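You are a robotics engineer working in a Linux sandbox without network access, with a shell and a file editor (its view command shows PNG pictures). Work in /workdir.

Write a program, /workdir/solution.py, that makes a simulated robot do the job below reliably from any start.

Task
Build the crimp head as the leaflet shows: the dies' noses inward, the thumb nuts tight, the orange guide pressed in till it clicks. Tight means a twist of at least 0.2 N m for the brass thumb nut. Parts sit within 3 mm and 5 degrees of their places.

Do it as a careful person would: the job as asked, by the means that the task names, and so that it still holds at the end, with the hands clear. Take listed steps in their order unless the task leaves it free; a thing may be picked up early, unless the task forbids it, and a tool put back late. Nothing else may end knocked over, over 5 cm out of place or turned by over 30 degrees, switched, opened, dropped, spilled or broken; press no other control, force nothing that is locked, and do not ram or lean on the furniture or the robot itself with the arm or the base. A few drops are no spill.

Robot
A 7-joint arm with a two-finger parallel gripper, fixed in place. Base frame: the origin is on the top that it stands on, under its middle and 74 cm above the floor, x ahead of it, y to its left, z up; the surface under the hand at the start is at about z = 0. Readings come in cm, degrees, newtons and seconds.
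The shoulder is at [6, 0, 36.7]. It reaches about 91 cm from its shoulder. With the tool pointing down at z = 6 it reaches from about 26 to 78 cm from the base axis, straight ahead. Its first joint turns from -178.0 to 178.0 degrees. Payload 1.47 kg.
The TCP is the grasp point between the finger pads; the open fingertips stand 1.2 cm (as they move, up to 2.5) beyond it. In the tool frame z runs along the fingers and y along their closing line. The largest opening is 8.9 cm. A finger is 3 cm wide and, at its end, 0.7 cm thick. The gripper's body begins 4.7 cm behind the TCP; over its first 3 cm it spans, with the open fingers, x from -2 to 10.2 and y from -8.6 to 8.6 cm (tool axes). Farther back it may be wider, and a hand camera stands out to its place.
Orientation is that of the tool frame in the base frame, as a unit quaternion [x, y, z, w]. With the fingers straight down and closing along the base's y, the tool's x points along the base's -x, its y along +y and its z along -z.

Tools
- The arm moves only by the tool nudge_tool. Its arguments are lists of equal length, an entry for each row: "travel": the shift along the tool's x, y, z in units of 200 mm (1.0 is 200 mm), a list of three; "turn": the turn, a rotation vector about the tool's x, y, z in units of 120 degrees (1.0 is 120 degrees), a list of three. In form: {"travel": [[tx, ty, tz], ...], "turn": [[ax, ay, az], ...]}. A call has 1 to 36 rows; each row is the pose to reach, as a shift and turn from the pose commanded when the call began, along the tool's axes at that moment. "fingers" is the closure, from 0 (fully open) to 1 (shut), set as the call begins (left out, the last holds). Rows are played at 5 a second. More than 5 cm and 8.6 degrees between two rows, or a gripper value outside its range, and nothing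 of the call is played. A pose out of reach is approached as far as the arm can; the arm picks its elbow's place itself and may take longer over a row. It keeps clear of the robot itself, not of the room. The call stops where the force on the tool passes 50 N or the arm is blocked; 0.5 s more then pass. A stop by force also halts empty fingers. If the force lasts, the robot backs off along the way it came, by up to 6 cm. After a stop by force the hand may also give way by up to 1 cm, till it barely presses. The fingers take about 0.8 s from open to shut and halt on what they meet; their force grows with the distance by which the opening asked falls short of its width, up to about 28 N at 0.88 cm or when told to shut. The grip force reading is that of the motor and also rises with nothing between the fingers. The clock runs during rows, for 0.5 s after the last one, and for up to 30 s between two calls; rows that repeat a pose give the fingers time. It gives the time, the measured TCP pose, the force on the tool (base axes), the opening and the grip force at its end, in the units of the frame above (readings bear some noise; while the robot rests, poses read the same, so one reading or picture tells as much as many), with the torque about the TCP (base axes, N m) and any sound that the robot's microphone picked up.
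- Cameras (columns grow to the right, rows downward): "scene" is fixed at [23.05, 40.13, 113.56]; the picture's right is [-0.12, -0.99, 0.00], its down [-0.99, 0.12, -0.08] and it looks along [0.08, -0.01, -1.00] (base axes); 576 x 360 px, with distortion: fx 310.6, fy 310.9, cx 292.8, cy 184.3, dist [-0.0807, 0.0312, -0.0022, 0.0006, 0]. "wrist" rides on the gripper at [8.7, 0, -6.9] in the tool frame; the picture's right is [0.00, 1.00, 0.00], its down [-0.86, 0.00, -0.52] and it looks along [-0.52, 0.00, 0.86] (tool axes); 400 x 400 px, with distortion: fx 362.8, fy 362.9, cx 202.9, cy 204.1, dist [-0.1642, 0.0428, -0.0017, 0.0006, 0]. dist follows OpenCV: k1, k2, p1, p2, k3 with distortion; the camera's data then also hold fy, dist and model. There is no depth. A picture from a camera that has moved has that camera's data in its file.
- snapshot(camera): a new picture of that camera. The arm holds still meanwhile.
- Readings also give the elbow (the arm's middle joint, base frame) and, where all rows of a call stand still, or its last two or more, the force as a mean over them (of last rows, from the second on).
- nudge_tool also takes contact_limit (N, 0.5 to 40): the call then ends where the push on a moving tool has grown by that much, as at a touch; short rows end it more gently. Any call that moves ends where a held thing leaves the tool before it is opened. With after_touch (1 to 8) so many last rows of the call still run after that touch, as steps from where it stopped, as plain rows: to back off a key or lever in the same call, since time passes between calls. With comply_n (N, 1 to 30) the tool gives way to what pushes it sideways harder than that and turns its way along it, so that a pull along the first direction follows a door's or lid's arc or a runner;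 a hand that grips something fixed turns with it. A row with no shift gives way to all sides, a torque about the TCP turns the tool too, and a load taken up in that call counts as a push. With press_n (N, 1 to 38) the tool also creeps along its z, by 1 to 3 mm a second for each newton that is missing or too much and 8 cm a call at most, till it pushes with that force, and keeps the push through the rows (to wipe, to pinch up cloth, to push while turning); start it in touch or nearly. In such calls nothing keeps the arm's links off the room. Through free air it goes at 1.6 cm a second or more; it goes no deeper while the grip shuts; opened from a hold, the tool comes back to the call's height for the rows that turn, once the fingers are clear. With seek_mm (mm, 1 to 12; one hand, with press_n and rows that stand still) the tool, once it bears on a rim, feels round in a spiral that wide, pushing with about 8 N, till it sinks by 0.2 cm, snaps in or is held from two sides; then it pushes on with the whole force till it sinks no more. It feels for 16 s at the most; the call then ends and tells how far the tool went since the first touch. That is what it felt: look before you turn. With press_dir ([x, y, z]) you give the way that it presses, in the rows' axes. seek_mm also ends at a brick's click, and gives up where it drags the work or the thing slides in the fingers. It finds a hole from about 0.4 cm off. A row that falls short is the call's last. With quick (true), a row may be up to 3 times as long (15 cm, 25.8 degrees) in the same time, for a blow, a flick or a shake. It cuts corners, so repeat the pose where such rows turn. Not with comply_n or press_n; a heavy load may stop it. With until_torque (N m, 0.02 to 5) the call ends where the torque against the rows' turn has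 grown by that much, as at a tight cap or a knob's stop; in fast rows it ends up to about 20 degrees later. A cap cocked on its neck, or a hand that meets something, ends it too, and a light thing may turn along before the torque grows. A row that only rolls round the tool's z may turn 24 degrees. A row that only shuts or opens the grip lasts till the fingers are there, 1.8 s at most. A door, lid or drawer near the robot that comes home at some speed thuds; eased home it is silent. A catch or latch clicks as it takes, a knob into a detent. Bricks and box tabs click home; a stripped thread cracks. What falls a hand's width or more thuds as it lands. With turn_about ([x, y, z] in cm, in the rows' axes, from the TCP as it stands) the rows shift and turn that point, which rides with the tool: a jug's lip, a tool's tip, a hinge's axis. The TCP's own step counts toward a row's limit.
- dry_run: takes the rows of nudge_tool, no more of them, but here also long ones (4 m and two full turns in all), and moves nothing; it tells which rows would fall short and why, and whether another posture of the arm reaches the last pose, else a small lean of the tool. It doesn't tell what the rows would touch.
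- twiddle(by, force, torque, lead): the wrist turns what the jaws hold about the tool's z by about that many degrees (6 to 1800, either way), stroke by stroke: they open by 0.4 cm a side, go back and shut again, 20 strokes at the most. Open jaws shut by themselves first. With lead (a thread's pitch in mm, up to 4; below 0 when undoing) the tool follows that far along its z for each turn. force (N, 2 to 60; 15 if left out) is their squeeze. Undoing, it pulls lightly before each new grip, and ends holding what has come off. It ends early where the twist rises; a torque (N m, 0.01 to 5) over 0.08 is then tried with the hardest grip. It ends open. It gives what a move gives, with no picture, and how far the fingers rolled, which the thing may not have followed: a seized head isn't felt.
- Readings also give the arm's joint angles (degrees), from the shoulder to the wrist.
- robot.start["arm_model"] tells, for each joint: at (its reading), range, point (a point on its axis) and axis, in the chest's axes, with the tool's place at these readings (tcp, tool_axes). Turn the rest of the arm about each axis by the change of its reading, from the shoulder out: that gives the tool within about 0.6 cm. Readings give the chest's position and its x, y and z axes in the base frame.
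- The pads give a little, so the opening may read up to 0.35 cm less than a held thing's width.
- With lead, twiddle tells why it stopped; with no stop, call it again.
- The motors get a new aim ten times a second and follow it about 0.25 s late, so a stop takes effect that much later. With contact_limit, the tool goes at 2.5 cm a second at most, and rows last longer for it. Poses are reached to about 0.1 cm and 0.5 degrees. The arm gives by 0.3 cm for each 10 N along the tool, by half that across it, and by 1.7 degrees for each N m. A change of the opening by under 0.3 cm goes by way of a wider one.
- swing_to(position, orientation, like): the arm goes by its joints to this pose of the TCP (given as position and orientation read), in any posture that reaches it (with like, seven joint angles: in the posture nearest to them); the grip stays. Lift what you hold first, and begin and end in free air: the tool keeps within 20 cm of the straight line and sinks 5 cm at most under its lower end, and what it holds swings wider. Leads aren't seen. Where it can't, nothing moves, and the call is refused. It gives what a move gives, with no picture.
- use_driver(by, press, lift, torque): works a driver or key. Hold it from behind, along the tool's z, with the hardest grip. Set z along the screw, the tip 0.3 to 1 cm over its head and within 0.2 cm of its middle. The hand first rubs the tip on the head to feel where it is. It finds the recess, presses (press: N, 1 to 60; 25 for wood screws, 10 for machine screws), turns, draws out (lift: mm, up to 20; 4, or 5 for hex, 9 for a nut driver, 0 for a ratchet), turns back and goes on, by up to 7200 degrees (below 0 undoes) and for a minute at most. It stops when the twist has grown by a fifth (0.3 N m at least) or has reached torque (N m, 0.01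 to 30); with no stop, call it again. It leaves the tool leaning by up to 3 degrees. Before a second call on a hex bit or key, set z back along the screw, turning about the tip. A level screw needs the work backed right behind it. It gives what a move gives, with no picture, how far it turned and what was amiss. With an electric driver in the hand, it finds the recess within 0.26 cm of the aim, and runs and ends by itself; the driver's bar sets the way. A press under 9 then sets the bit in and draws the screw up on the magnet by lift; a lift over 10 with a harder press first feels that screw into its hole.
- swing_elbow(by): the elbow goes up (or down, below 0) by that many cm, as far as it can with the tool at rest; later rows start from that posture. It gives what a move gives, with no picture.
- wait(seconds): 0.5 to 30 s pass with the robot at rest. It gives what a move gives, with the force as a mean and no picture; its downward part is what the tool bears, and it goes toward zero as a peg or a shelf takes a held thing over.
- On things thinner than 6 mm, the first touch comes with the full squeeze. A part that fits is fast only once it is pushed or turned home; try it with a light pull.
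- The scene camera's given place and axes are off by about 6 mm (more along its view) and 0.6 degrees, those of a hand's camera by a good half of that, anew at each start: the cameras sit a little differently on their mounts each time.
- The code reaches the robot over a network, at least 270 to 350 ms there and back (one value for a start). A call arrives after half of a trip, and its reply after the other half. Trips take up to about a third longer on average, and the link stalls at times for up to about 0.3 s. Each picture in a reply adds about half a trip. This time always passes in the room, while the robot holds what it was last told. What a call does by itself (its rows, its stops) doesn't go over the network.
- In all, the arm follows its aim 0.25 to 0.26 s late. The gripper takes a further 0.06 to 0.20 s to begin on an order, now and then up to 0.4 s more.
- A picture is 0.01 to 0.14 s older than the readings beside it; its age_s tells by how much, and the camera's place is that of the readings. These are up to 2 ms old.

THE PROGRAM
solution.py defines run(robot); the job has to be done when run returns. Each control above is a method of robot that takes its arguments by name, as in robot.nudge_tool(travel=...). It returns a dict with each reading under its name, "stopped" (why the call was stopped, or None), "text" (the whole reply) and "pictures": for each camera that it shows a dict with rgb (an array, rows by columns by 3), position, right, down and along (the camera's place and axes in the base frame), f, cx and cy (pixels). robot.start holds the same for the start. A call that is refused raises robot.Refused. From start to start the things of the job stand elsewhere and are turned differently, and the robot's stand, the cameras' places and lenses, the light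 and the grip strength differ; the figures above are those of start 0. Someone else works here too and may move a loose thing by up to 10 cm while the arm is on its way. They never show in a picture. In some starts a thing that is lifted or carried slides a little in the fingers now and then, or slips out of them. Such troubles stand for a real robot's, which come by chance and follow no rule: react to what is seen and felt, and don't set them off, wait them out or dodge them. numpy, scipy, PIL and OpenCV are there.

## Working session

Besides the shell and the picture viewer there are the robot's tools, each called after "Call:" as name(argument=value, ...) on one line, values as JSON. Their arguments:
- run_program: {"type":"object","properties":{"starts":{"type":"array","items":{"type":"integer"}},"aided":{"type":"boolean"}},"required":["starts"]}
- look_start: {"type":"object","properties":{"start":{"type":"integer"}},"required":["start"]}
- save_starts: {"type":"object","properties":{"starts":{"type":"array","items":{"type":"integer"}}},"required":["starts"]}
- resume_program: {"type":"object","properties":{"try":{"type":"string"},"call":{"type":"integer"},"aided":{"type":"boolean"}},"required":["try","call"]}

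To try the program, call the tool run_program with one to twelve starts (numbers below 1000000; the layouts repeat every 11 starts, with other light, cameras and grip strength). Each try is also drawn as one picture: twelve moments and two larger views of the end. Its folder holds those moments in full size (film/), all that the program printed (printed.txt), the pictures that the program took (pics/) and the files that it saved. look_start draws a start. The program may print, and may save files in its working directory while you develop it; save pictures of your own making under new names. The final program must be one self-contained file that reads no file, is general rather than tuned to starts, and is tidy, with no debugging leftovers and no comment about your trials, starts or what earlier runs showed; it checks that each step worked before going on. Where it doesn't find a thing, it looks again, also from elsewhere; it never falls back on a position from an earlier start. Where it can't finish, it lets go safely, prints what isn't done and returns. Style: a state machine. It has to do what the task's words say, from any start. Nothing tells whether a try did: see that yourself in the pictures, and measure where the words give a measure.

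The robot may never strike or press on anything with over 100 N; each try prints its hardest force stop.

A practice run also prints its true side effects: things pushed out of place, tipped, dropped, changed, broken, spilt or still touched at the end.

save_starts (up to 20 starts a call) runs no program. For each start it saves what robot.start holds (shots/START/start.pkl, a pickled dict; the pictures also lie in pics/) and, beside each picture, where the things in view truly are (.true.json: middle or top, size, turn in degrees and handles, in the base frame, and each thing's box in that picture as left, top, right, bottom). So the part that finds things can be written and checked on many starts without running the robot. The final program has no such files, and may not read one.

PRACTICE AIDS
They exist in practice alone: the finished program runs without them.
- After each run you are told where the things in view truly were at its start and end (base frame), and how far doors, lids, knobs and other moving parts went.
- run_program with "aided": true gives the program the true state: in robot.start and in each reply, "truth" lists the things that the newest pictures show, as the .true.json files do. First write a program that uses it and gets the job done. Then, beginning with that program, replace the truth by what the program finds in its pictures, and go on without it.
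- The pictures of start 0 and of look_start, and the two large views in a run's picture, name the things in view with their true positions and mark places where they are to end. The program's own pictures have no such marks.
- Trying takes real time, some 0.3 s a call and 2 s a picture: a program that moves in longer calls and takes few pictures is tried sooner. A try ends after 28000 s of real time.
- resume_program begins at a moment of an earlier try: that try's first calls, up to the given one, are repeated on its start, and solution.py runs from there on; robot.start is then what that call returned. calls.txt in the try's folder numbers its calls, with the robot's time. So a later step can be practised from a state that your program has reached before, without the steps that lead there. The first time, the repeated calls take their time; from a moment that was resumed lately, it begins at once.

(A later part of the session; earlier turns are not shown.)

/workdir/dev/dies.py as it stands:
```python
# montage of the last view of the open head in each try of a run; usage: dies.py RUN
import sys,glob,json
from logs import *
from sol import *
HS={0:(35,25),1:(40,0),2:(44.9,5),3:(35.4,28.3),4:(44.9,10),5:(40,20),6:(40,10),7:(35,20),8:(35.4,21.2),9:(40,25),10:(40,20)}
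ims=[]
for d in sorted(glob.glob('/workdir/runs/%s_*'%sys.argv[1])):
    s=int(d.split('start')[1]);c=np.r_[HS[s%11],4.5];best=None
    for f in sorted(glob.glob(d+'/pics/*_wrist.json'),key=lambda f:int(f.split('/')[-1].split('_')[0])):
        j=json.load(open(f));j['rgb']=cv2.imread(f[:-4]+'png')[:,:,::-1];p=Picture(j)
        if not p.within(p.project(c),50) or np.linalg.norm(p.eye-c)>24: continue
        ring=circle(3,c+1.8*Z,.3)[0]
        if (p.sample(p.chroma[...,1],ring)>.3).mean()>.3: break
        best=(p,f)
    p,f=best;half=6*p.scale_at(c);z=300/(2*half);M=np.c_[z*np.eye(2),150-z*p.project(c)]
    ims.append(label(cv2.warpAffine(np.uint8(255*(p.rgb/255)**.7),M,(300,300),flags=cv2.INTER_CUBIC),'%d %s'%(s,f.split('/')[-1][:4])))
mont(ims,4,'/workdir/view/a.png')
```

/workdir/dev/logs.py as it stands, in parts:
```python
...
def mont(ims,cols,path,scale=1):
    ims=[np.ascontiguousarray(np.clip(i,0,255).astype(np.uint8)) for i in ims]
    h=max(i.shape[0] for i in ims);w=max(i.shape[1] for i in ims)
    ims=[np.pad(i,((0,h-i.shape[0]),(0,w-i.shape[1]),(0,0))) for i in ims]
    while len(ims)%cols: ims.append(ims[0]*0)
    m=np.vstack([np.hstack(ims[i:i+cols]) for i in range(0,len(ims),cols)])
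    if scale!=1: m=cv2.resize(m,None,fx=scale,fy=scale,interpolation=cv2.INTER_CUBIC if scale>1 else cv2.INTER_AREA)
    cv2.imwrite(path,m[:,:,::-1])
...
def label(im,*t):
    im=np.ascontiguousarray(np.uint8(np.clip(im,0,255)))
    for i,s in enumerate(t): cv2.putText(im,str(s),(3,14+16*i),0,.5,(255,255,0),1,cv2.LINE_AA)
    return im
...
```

Call:
run_program(starts=[200,201,202,203,204,205,206,207,208,209,210])

```text
start 200: the program ran to its end; ended at 1891 s after 562 calls; force stops 0; side effects: none; picture: runs/025_start200/film.png
truly, at the start (base frame, cm): brass nest bush middle [54.5, -4.4, 1.2], turned 55.0 degrees; crimp die middle [51.1, 17.5, 1.7], turned -94.0 degrees; crimp die middle [78.2, 13.5, 1.7], turned -114.0 degrees; crimp die middle [44.8, 17.0, 1.7], turned 4.0 degrees; crimp die middle [74.1, 19.4, 1.7], turned 57.0 degrees; crimp die middle [36.5, 17.4, 1.7], turned -129.0 degrees; crimp die middle [49.6, -5.7, 1.7], turned 6.0 degrees; blue head cover middle [20.2, 5.3, 1.1], turned -157.0 degrees; brass thumb nut middle [78.7, 24.6, 0.8], turned 89.0 degrees; brass thumb nut middle [43.8, -6.9, 0.8], turned 81.0 degrees; brass thumb nut middle [33.0, 25.0, 0.8], turned -135.0 degrees; orange sleeve guide middle [35.5, 0.7, 1.2], turned 161.0 degrees; leaflet middle [40.2, -26.0, 13.3], turned -164.0 degrees
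truly, at the end (base frame, cm): blue head cover middle [44.9, 5.0, 6.8], turned -179.0 degrees; brass thumb nut middle [40.4, 7.6, 7.1], turned 161.0 degrees; brass thumb nut middle [49.4, 7.6, 7.1], turned 34.0 degrees; brass thumb nut middle [44.9, -0.2, 7.1], turned -136.0 degrees; orange sleeve guide middle [44.9, 5.0, 8.1], turned -63.0 degrees; leaflet middle [40.2, -26.0, 13.3], turned -164.0 degrees
Recovering: the part has slipped out of the fingers
Recovering: the part has slipped out of the fingers
The crimp head is built.

start 201: the program ran to its end; ended at 1269 s after 380 calls; force stops 0; side effects: none; picture: runs/025_start201/film.png
truly, at the start (base frame, cm): brass nest bush middle [32.5, 49.1, 1.2], turned -79.0 degrees; crimp die middle [45.0, 59.1, 1.7], turned -13.0 degrees; crimp die middle [22.8, 41.3, 1.7], turned 2.0 degrees; crimp die middle [52.8, 57.9, 1.7], turned -121.0 degrees; crimp die middle [37.4, 39.2, 1.7], turned 69.0 degrees; crimp die middle [46.9, 64.1, 1.7], turned 65.0 degrees; crimp die middle [59.8, 34.1, 1.7], turned 94.0 degrees; blue head cover middle [23.4, 5.3, 1.1], turned -82.0 degrees; brass thumb nut middle [27.1, 44.3, 0.8], turned -21.0 degrees; brass thumb nut middle [52.3, 35.2, 0.8], turned -61.0 degrees; brass thumb nut middle [37.8, 51.2, 0.8], turned -3.0 degrees; orange sleeve guide middle [21.4, 22.0, 1.2], turned -29.0 degrees; leaflet middle [64.9, 17.0, 13.3], turned -142.0 degrees
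truly, at the end (base frame, cm): blue head cover middle [35.3, 28.2, 6.8], turned -15.0 degrees; brass thumb nut middle [36.6, 33.2, 7.1], turned 125.0 degrees; brass thumb nut middle [38.9, 24.5, 7.1], turned -2.0 degrees; brass thumb nut middle [30.2, 26.9, 7.1], turned 57.0 degrees; orange sleeve guide middle [35.3, 28.2, 8.1], turned -43.0 degrees; leaflet middle [64.9, 17.0, 13.3], turned -142.0 degrees
The crimp head is built.

start 202: the program ran to its end; ended at 1531 s after 565 calls; force stops 0; side effects: none; picture: runs/025_start202/film.png
truly, at the start (base frame, cm): brass nest bush middle [32.2, 3.5, 1.2], turned -92.0 degrees; crimp die middle [59.5, 28.7, 1.7], turned 108.0 degrees; crimp die middle [76.9, 30.3, 1.7], turned 10.0 degrees; crimp die middle [42.4, -3.1, 1.7], turned 134.0 degrees; crimp die middle [77.8, 11.9, 1.7], turned -149.0 degrees; crimp die middle [71.0, 1.1, 1.7], turned -5.0 degrees; crimp die middle [64.5, -4.9, 1.7], turned 108.0 degrees; blue head cover middle [20.8, 12.1, 1.1], turned 175.0 degrees; brass thumb nut middle [60.9, 5.4, 0.8], turned -103.0 degrees; brass thumb nut middle [71.6, 26.5, 0.8], turned 64.0 degrees; brass thumb nut middle [50.4, 25.1, 0.8], turned 122.0 degrees; orange sleeve guide middle [32.0, 18.3, 1.2], turned -175.0 degrees; leaflet middle [32.5, -19.8, 13.3], turned -172.0 degrees
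truly, at the end (base frame, cm): blue head cover middle [44.9, 10.0, 6.8], turned -180.0 degrees; brass thumb nut middle [44.9, 4.8, 7.1], turned 26.0 degrees; brass thumb nut middle [49.4, 12.6, 7.1], turned -152.0 degrees; brass thumb nut middle [40.4, 12.6, 7.1], turned -176.0 degrees; orange sleeve guide middle [44.9, 10.0, 8.1], turned 170.0 degrees; leaflet middle [32.5, -19.8, 13.3], turned -172.0 degrees
Recovering: the part has slipped out of the fingers
Recovering: the part has slipped out of the fingers
Recovering: the part has slipped out of the fingers
The crimp head is built.

start 203: the program ran to its end; ended at 1673 s after 554 calls; force stops 0; side effects: none; picture: runs/025_start203/film.png
truly, at the start (base frame, cm): brass nest bush middle [48.9, 31.4, 1.2], turned 144.0 degrees; crimp die middle [54.7, 12.0, 1.7], turned 78.0 degrees; crimp die middle [43.8, 33.5, 1.7], turned 15.0 degrees; crimp die middle [26.9, 24.5, 1.7], turned 144.0 degrees; crimp die middle [41.9, 38.5, 1.7], turned -3.0 degrees; crimp die middle [56.8, 35.1, 1.7], turned 64.0 degrees; crimp die middle [30.0, 9.9, 1.7], turned 169.0 degrees; blue head cover middle [19.0, 9.7, 1.1], turned -179.0 degrees; brass thumb nut middle [33.1, 40.0, 0.8], turned 164.0 degrees; brass thumb nut middle [71.1, 39.3, 0.8], turned -61.0 degrees; brass thumb nut middle [73.5, 33.0, 0.8], turned -60.0 degrees; orange sleeve guide middle [30.2, 33.8, 1.2], turned -136.0 degrees
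truly, at the end (base frame, cm): blue head cover middle [40.0, 20.0, 6.8], turned 180.0 degrees; brass thumb nut middle [44.5, 22.6, 7.1], turned -45.0 degrees; brass thumb nut middle [35.5, 22.6, 7.1], turned 99.0 degrees; brass thumb nut middle [40.0, 14.8, 7.1], turned -155.0 degrees; orange sleeve guide middle [40.0, 20.0, 8.1], turned -136.0 degrees; leaflet middle [49.7, -4.5, 13.3], turned -175.0 degrees
Recovering: the part has slipped out of the fingers
Recovering: the part has slipped out of the fingers
The crimp head is built.

start 204: the program ran to its end; ended at 1443 s after 423 calls; force stops 0; side effects: none; picture: runs/025_start204/film.png
truly, at the start (base frame, cm): brass nest bush middle [33.7, 30.8, 1.2], turned -87.0 degrees; crimp die middle [60.3, 27.7, 1.7], turned 61.0 degrees; crimp die middle [65.9, 26.2, 1.7], turned -179.0 degrees; crimp die middle [52.3, 23.7, 1.7], turned 76.0 degrees; crimp die middle [36.3, -6.3, 1.7], turned 65.0 degrees; crimp die middle [39.6, 21.8, 1.7], turned 35.0 degrees; crimp die middle [32.8, 20.1, 1.7], turned 173.0 degrees; blue head cover middle [21.5, 8.4, 1.1], turned -167.0 degrees; brass thumb nut middle [42.7, -7.2, 0.8], turned 102.0 degrees; brass thumb nut middle [21.3, 29.0, 0.8], turned -133.0 degrees; brass thumb nut middle [61.3, -2.3, 0.8], turned 91.0 degrees; orange sleeve guide middle [45.2, 22.7, 1.2], turned -83.0 degrees
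truly, at the end (base frame, cm): blue head cover middle [40.0, 10.1, 6.8], turned 180.0 degrees; brass thumb nut middle [40.0, 4.8, 7.1], turned 67.0 degrees; brass thumb nut middle [35.5, 12.6, 7.1], turned -116.0 degrees; brass thumb nut middle [44.5, 12.6, 7.1], turned 170.0 degrees; orange sleeve guide middle [40.0, 10.1, 8.1], turned -82.0 degrees; leaflet middle [40.8, -22.1, 13.3], turned -175.0 degrees
The crimp head is built.

start 205: the program ran to its end; ended at 1466 s after 376 calls; force stops 0; side effects: none; picture: runs/025_start205/film.png
truly, at the start (base frame, cm): brass nest bush middle [37.0, 31.8, 1.2], turned 148.0 degrees; crimp die middle [45.4, 40.1, 1.7], turned -169.0 degrees; crimp die middle [25.5, 30.6, 1.7], turned -79.0 degrees; crimp die middle [62.3, 33.5, 1.7], turned -107.0 degrees; crimp die middle [44.3, 5.1, 1.7], turned 81.0 degrees; crimp die middle [63.4, 41.6, 1.7], turned 43.0 degrees; crimp die middle [60.5, 6.3, 1.7], turned 140.0 degrees; blue head cover middle [10.3, 28.8, 1.1], turned -144.0 degrees; brass thumb nut middle [56.6, 35.7, 0.8], turned 98.0 degrees; brass thumb nut middle [53.3, 41.7, 0.8], turned -28.0 degrees; brass thumb nut middle [69.2, 37.4, 0.8], turned -100.0 degrees; orange sleeve guide middle [47.3, 17.9, 1.2], turned -131.0 degrees; leaflet middle [40.5, -9.4, 13.3], turned 176.0 degrees
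truly, at the end (base frame, cm): blue head cover middle [35.1, 20.0, 6.8], turned 180.0 degrees; brass thumb nut middle [30.5, 22.6, 7.1], turned -166.0 degrees; brass thumb nut middle [35.0, 14.8, 7.1], turned -16.0 degrees; brass thumb nut middle [39.5, 22.6, 7.1], turned -5.0 degrees; orange sleeve guide middle [35.1, 20.0, 8.1], turned -115.0 degrees; leaflet middle [40.5, -9.4, 13.3], turned 176.0 degrees
The crimp head is built.

start 206: the program ran to its end; ended at 1375 s after 401 calls; force stops 0; side effects: none; picture: runs/025_start206/film.png
truly, at the start (base frame, cm): brass nest bush middle [33.0, 34.5, 1.2], turned 119.0 degrees; crimp die middle [57.2, 42.1, 1.7], turned -9.0 degrees; crimp die middle [32.6, 42.0, 1.7], turned 150.0 degrees; crimp die middle [24.7, 30.9, 1.7], turned 75.0 degrees; crimp die middle [47.3, 22.9, 1.7], turned -8.0 degrees; crimp die middle [54.0, 32.7, 1.7], turned -50.0 degrees; crimp die middle [53.9, 21.4, 1.7], turned 177.0 degrees; blue head cover middle [26.8, 2.6, 1.1], turned 42.0 degrees; brass thumb nut middle [52.9, 52.8, 0.8], turned -44.0 degrees; brass thumb nut middle [27.7, 37.2, 0.8], turned -55.0 degrees; brass thumb nut middle [16.3, 19.6, 0.8], turned -116.0 degrees; orange sleeve guide middle [18.2, 11.7, 1.2], turned -46.0 degrees
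truly, at the end (base frame, cm): blue head cover middle [35.4, 21.2, 6.8], turned 105.0 degrees; brass thumb nut middle [36.7, 26.3, 7.1], turned -115.0 degrees; brass thumb nut middle [39.0, 17.6, 7.1], turned -14.0 degrees; brass thumb nut middle [30.3, 19.9, 7.1], turned -40.0 degrees; orange sleeve guide middle [35.4, 21.2, 8.1], turned -15.0 degrees; leaflet middle [54.8, -3.5, 13.3], turned -142.0 degrees
The crimp head is built.

start 207: the program ran to its end; ended at 1356 s after 423 calls; force stops 0; side effects: none; picture: runs/025_start207/film.png
truly, at the start (base frame, cm): brass nest bush middle [47.5, 14.3, 1.2], turned 13.0 degrees; crimp die middle [73.4, 34.7, 1.7], turned -169.0 degrees; crimp die middle [40.4, 14.9, 1.7], turned 118.0 degrees; crimp die middle [46.4, 34.6, 1.7], turned -102.0 degrees; crimp die middle [46.8, 44.5, 1.7], turned 60.0 degrees; crimp die middle [67.9, 39.0, 1.7], turned -123.0 degrees; crimp die middle [28.8, 15.9, 1.7], turned -161.0 degrees; blue head cover middle [15.3, 30.6, 1.1], turned -153.0 degrees; brass thumb nut middle [51.8, 14.5, 0.8], turned 84.0 degrees; brass thumb nut middle [70.1, 44.7, 0.8], turned 48.0 degrees; brass thumb nut middle [38.1, 42.5, 0.8], turned -137.0 degrees; orange sleeve guide middle [2.8, 28.9, 1.2], turned -98.0 degrees; leaflet middle [44.1, -0.6, 13.3], turned 174.0 degrees
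truly, at the end (base frame, cm): blue head cover middle [40.1, 25.0, 6.8], turned -180.0 degrees; brass thumb nut middle [44.5, 27.6, 7.1], turned 84.0 degrees; brass thumb nut middle [40.0, 19.8, 7.1], turned 110.0 degrees; brass thumb nut middle [35.5, 27.6, 7.1], turned -47.0 degrees; orange sleeve guide middle [40.1, 25.0, 8.1], turned -128.0 degrees; leaflet middle [44.1, -0.6, 13.3], turned 174.0 degrees
The crimp head is built.

start 208: the program ran to its end; ended at 1392 s after 359 calls; force stops 0; side effects: none; picture: runs/025_start208/film.png
truly, at the start (base frame, cm): brass nest bush middle [52.5, 9.6, 1.2], turned -99.0 degrees; crimp die middle [37.7, 37.2, 1.7], turned 106.0 degrees; crimp die middle [72.5, 7.4, 1.7], turned 28.0 degrees; crimp die middle [24.2, 23.6, 1.7], turned -139.0 degrees; crimp die middle [46.2, 39.6, 1.7], turned 1.0 degrees; crimp die middle [39.9, 4.9, 1.7], turned 6.0 degrees; crimp die middle [48.7, 6.2, 1.7], turned 4.0 degrees; blue head cover middle [19.1, 12.2, 1.1], turned -165.0 degrees; brass thumb nut middle [47.2, 33.6, 0.8], turned -39.0 degrees; brass thumb nut middle [32.5, 11.0, 0.8], turned 75.0 degrees; brass thumb nut middle [28.4, 36.1, 0.8], turned -59.0 degrees; orange sleeve guide middle [38.8, 29.3, 1.2], turned 73.0 degrees; leaflet middle [46.1, -10.7, 13.3], turned -179.0 degrees
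truly, at the end (base frame, cm): blue head cover middle [40.0, 20.0, 6.8], turned 179.0 degrees; brass thumb nut middle [44.5, 22.6, 7.1], turned 22.0 degrees; brass thumb nut middle [35.5, 22.6, 7.1], turned 113.0 degrees; brass thumb nut middle [40.0, 14.8, 7.1], turned 12.0 degrees; orange sleeve guide middle [40.0, 20.0, 8.1], turned 13.0 degrees; leaflet middle [46.1, -10.7, 13.3], turned -179.0 degrees
truly, parts that move: top tool cabinet drawer slides from 0 (shut) to 375 (open) mm: 0 at the start, 0 to 0 on the way, 0 at the end; second tool cabinet drawer slides from 0 (shut) to 375 (open) mm: 0 at the start, 0 to 0 on the way, 0 at the end
The crimp head is built.

start 209: the program ran to its end; ended at 1369 s after 367 calls; force stops 0; side effects: none; picture: runs/025_start209/film.png
truly, at the start (base frame, cm): brass nest bush middle [9.3, 46.9, 1.2], turned -53.0 degrees; crimp die middle [59.1, 43.0, 1.7], turned -167.0 degrees; crimp die middle [31.7, 42.3, 1.7], turned 179.0 degrees; crimp die middle [66.9, 39.5, 1.7], turned -27.0 degrees; crimp die middle [44.0, 41.6, 1.7], turned 104.0 degrees; crimp die middle [37.4, 39.6, 1.7], turned -161.0 degrees; crimp die middle [23.4, 16.9, 1.7], turned 21.0 degrees; blue head cover middle [10.1, 30.3, 1.1], turned 174.0 degrees; brass thumb nut middle [63.6, 19.7, 0.8], turned -109.0 degrees; brass thumb nut middle [22.1, 22.6, 0.8], turned -112.0 degrees; brass thumb nut middle [19.5, 42.7, 0.8], turned 85.0 degrees; orange sleeve guide middle [20.7, 34.2, 1.2], turned -44.0 degrees; leaflet middle [53.1, -9.7, 13.3], turned -163.0 degrees
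truly, at the end (base frame, cm): blue head cover middle [35.0, 25.1, 6.8], turned -180.0 degrees; brass thumb nut middle [35.0, 19.8, 7.1], turned -82.0 degrees; brass thumb nut middle [39.5, 27.6, 7.1], turned -61.0 degrees; brass thumb nut middle [30.5, 27.6, 7.1], turned -165.0 degrees; orange sleeve guide middle [35.0, 25.1, 8.1], turned -60.0 degrees
The crimp head is built.

start 210: the program ran to its end; ended at 1229 s after 346 calls; force stops 0; side effects: none; picture: runs/025_start210/film.png
truly, at the start (base frame, cm): brass nest bush middle [24.3, 14.9, 1.2], turned 161.0 degrees; crimp die middle [54.4, 19.6, 1.7], turned 115.0 degrees; crimp die middle [54.4, 11.1, 1.7], turned -175.0 degrees; crimp die middle [73.6, -14.5, 1.7], turned -143.0 degrees; crimp die middle [61.8, -14.8, 1.7], turned 60.0 degrees; crimp die middle [73.7, 10.3, 1.7], turned -63.0 degrees; crimp die middle [48.9, 18.4, 1.7], turned -11.0 degrees; blue head cover middle [24.3, -0.4, 1.1], turned 166.0 degrees; brass thumb nut middle [55.2, -6.6, 0.8], turned 125.0 degrees; brass thumb nut middle [51.7, -1.4, 0.8], turned -38.0 degrees; brass thumb nut middle [41.7, 15.1, 0.8], turned 97.0 degrees; orange sleeve guide middle [46.7, 10.6, 1.2], turned 37.0 degrees
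truly, at the end (base frame, cm): blue head cover middle [40.0, 0.0, 6.8], turned 179.0 degrees; brass thumb nut middle [40.0, -5.2, 7.1], turned 112.0 degrees; brass thumb nut middle [35.5, 2.6, 7.1], turned 14.0 degrees; brass thumb nut middle [44.5, 2.6, 7.1], turned 157.0 degrees; orange sleeve guide middle [40.0, 0.0, 8.1], turned 112.0 degrees; leaflet middle [34.6, -24.6, 13.3], turned -177.0 degrees
truly, parts that move: top tool cabinet drawer slides from 0 (shut) to 375 (open) mm: 0 at the start, 0 to 0 on the way, 0 at the end; second tool cabinet drawer slides from 0 (shut) to 375 (open) mm: 0 at the start, 0 to 0 on the way, 0 at the end
The crimp head is built.
```

```bash
cd /workdir && for d in runs/025_*; do cmp -s solution.py $d/solution.py && echo -n "same " || echo -n "DIFF "; done; echo; grep -c -E "note\(|Recorder|pickle|truth|open\(" solution.py; for d in runs/025_*; do echo "$(basename $d) slips $(grep -c slipped $d/printed.txt) other $(grep -v -c -E 'slipped|is built' $d/printed.txt) $(tail -1 $d/printed.txt)"; done; cd dev && python dies.py 025 && cp ../view/a.png ../view/dies.png && python - <<'E'
import glob
from logs import *
ims=[]
for d in sorted(glob.glob('/workdir/runs/025_*')):
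    im=cv2.imread(d+'/film.png')[600:1000,760:1160,::-1]
    ims.append(label(im,d[-3:]))
mont(ims,4,'/workdir/view/ends.png',.75)
E
```

```text
same same same same same same same same same same same 
0
025_start200 slips 2 other 0 The crimp head is built.
025_start201 slips 0 other 0 The crimp head is built.
025_start202 slips 3 other 0 The crimp head is built.
025_start203 slips 2 other 0 The crimp head is built.
025_start204 slips 0 other 0 The crimp head is built.
025_start205 slips 0 other 0 The crimp head is built.
025_start206 slips 0 other 0 The crimp head is built.
025_start207 slips 0 other 0 The crimp head is built.
025_start208 slips 0 other 0 The crimp head is built.
025_start209 slips 0 other 0 The crimp head is built.
025_start210 slips 0 other 0 The crimp head is built.
```

View /workdir/view/dies.png

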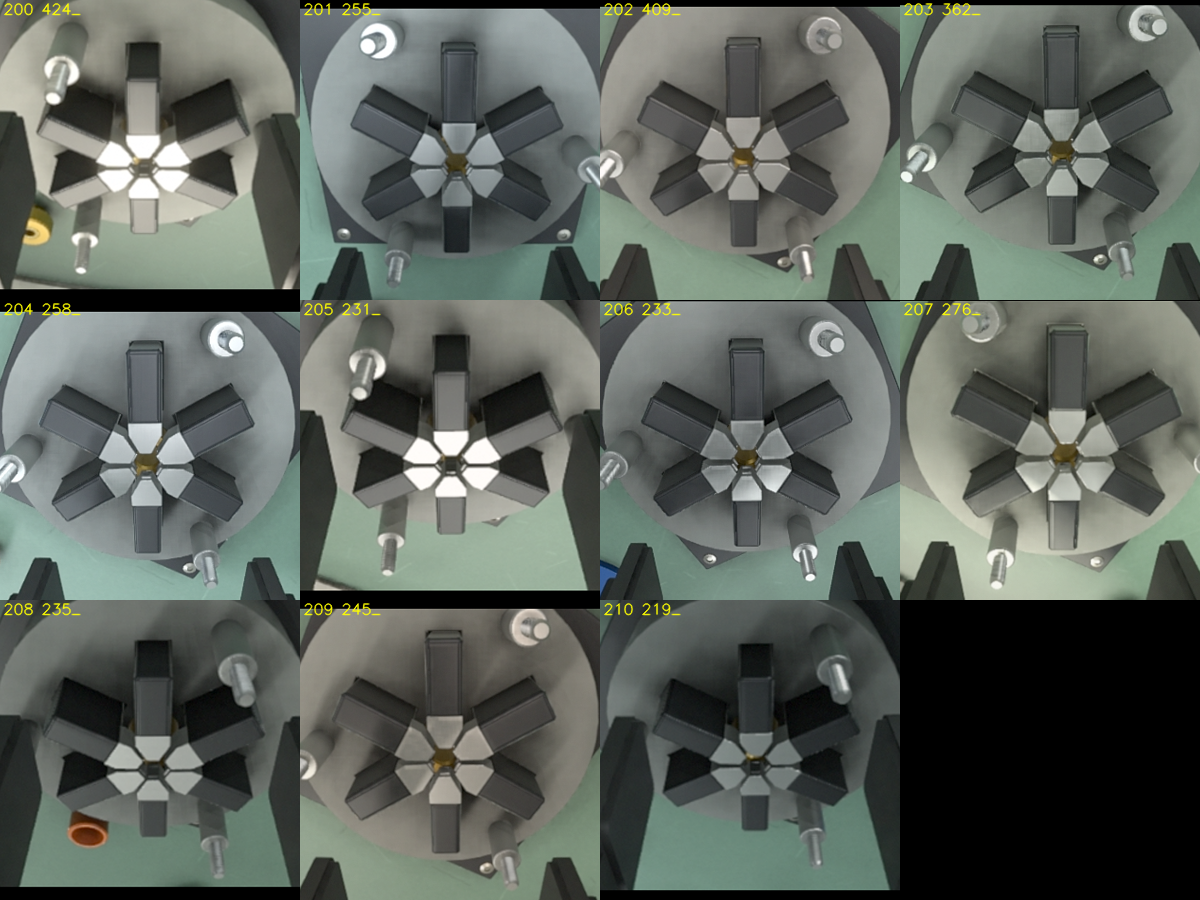

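View /workdir/view/ends.png

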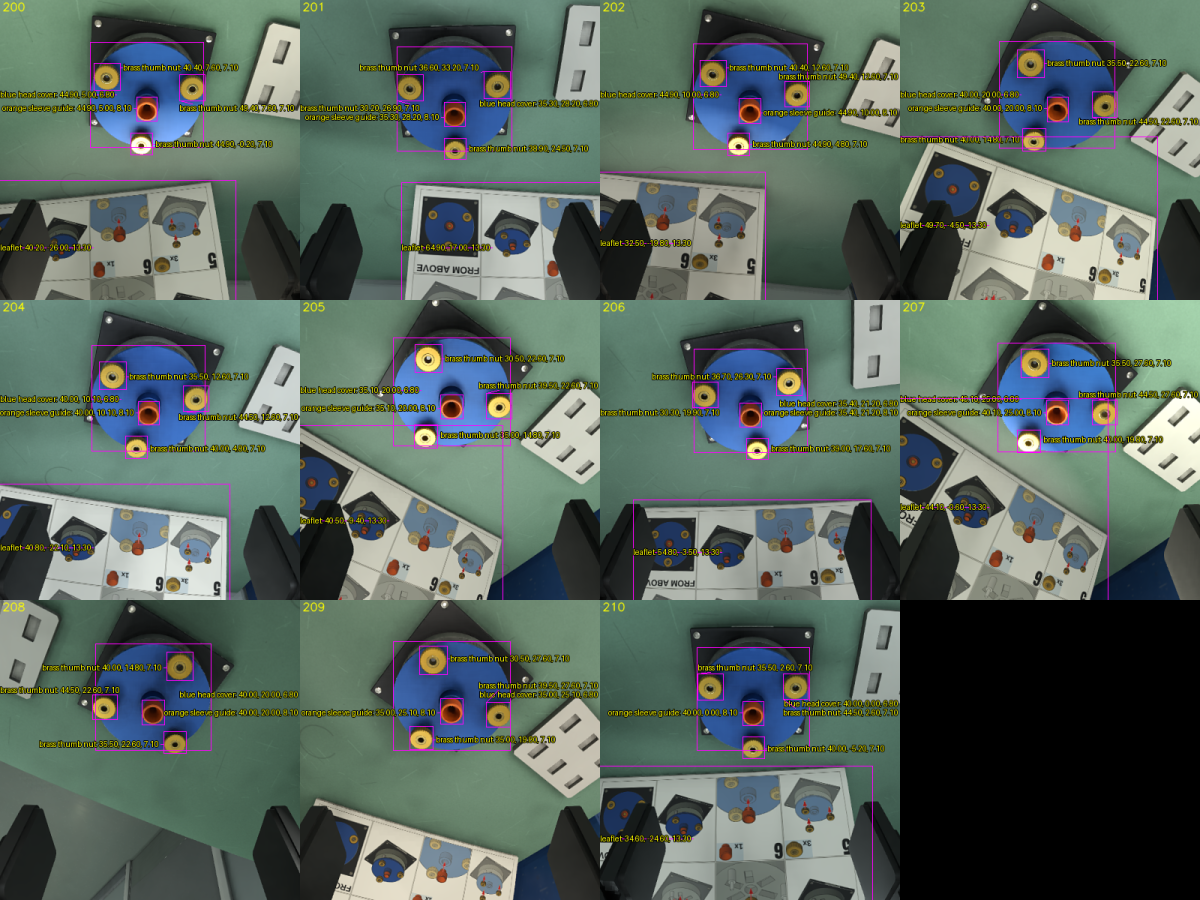

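```bash
cd /workdir && cmp solution.py dev/final.py && echo same && python3 -c "import ast;ast.parse(open('solution.py').read());print('parses')" && wc -l solution.py && grep -nE "open\(|pickle|truth|np\.load|imread" solution.py | head
```

```text
same
parses
2009 solution.py
```

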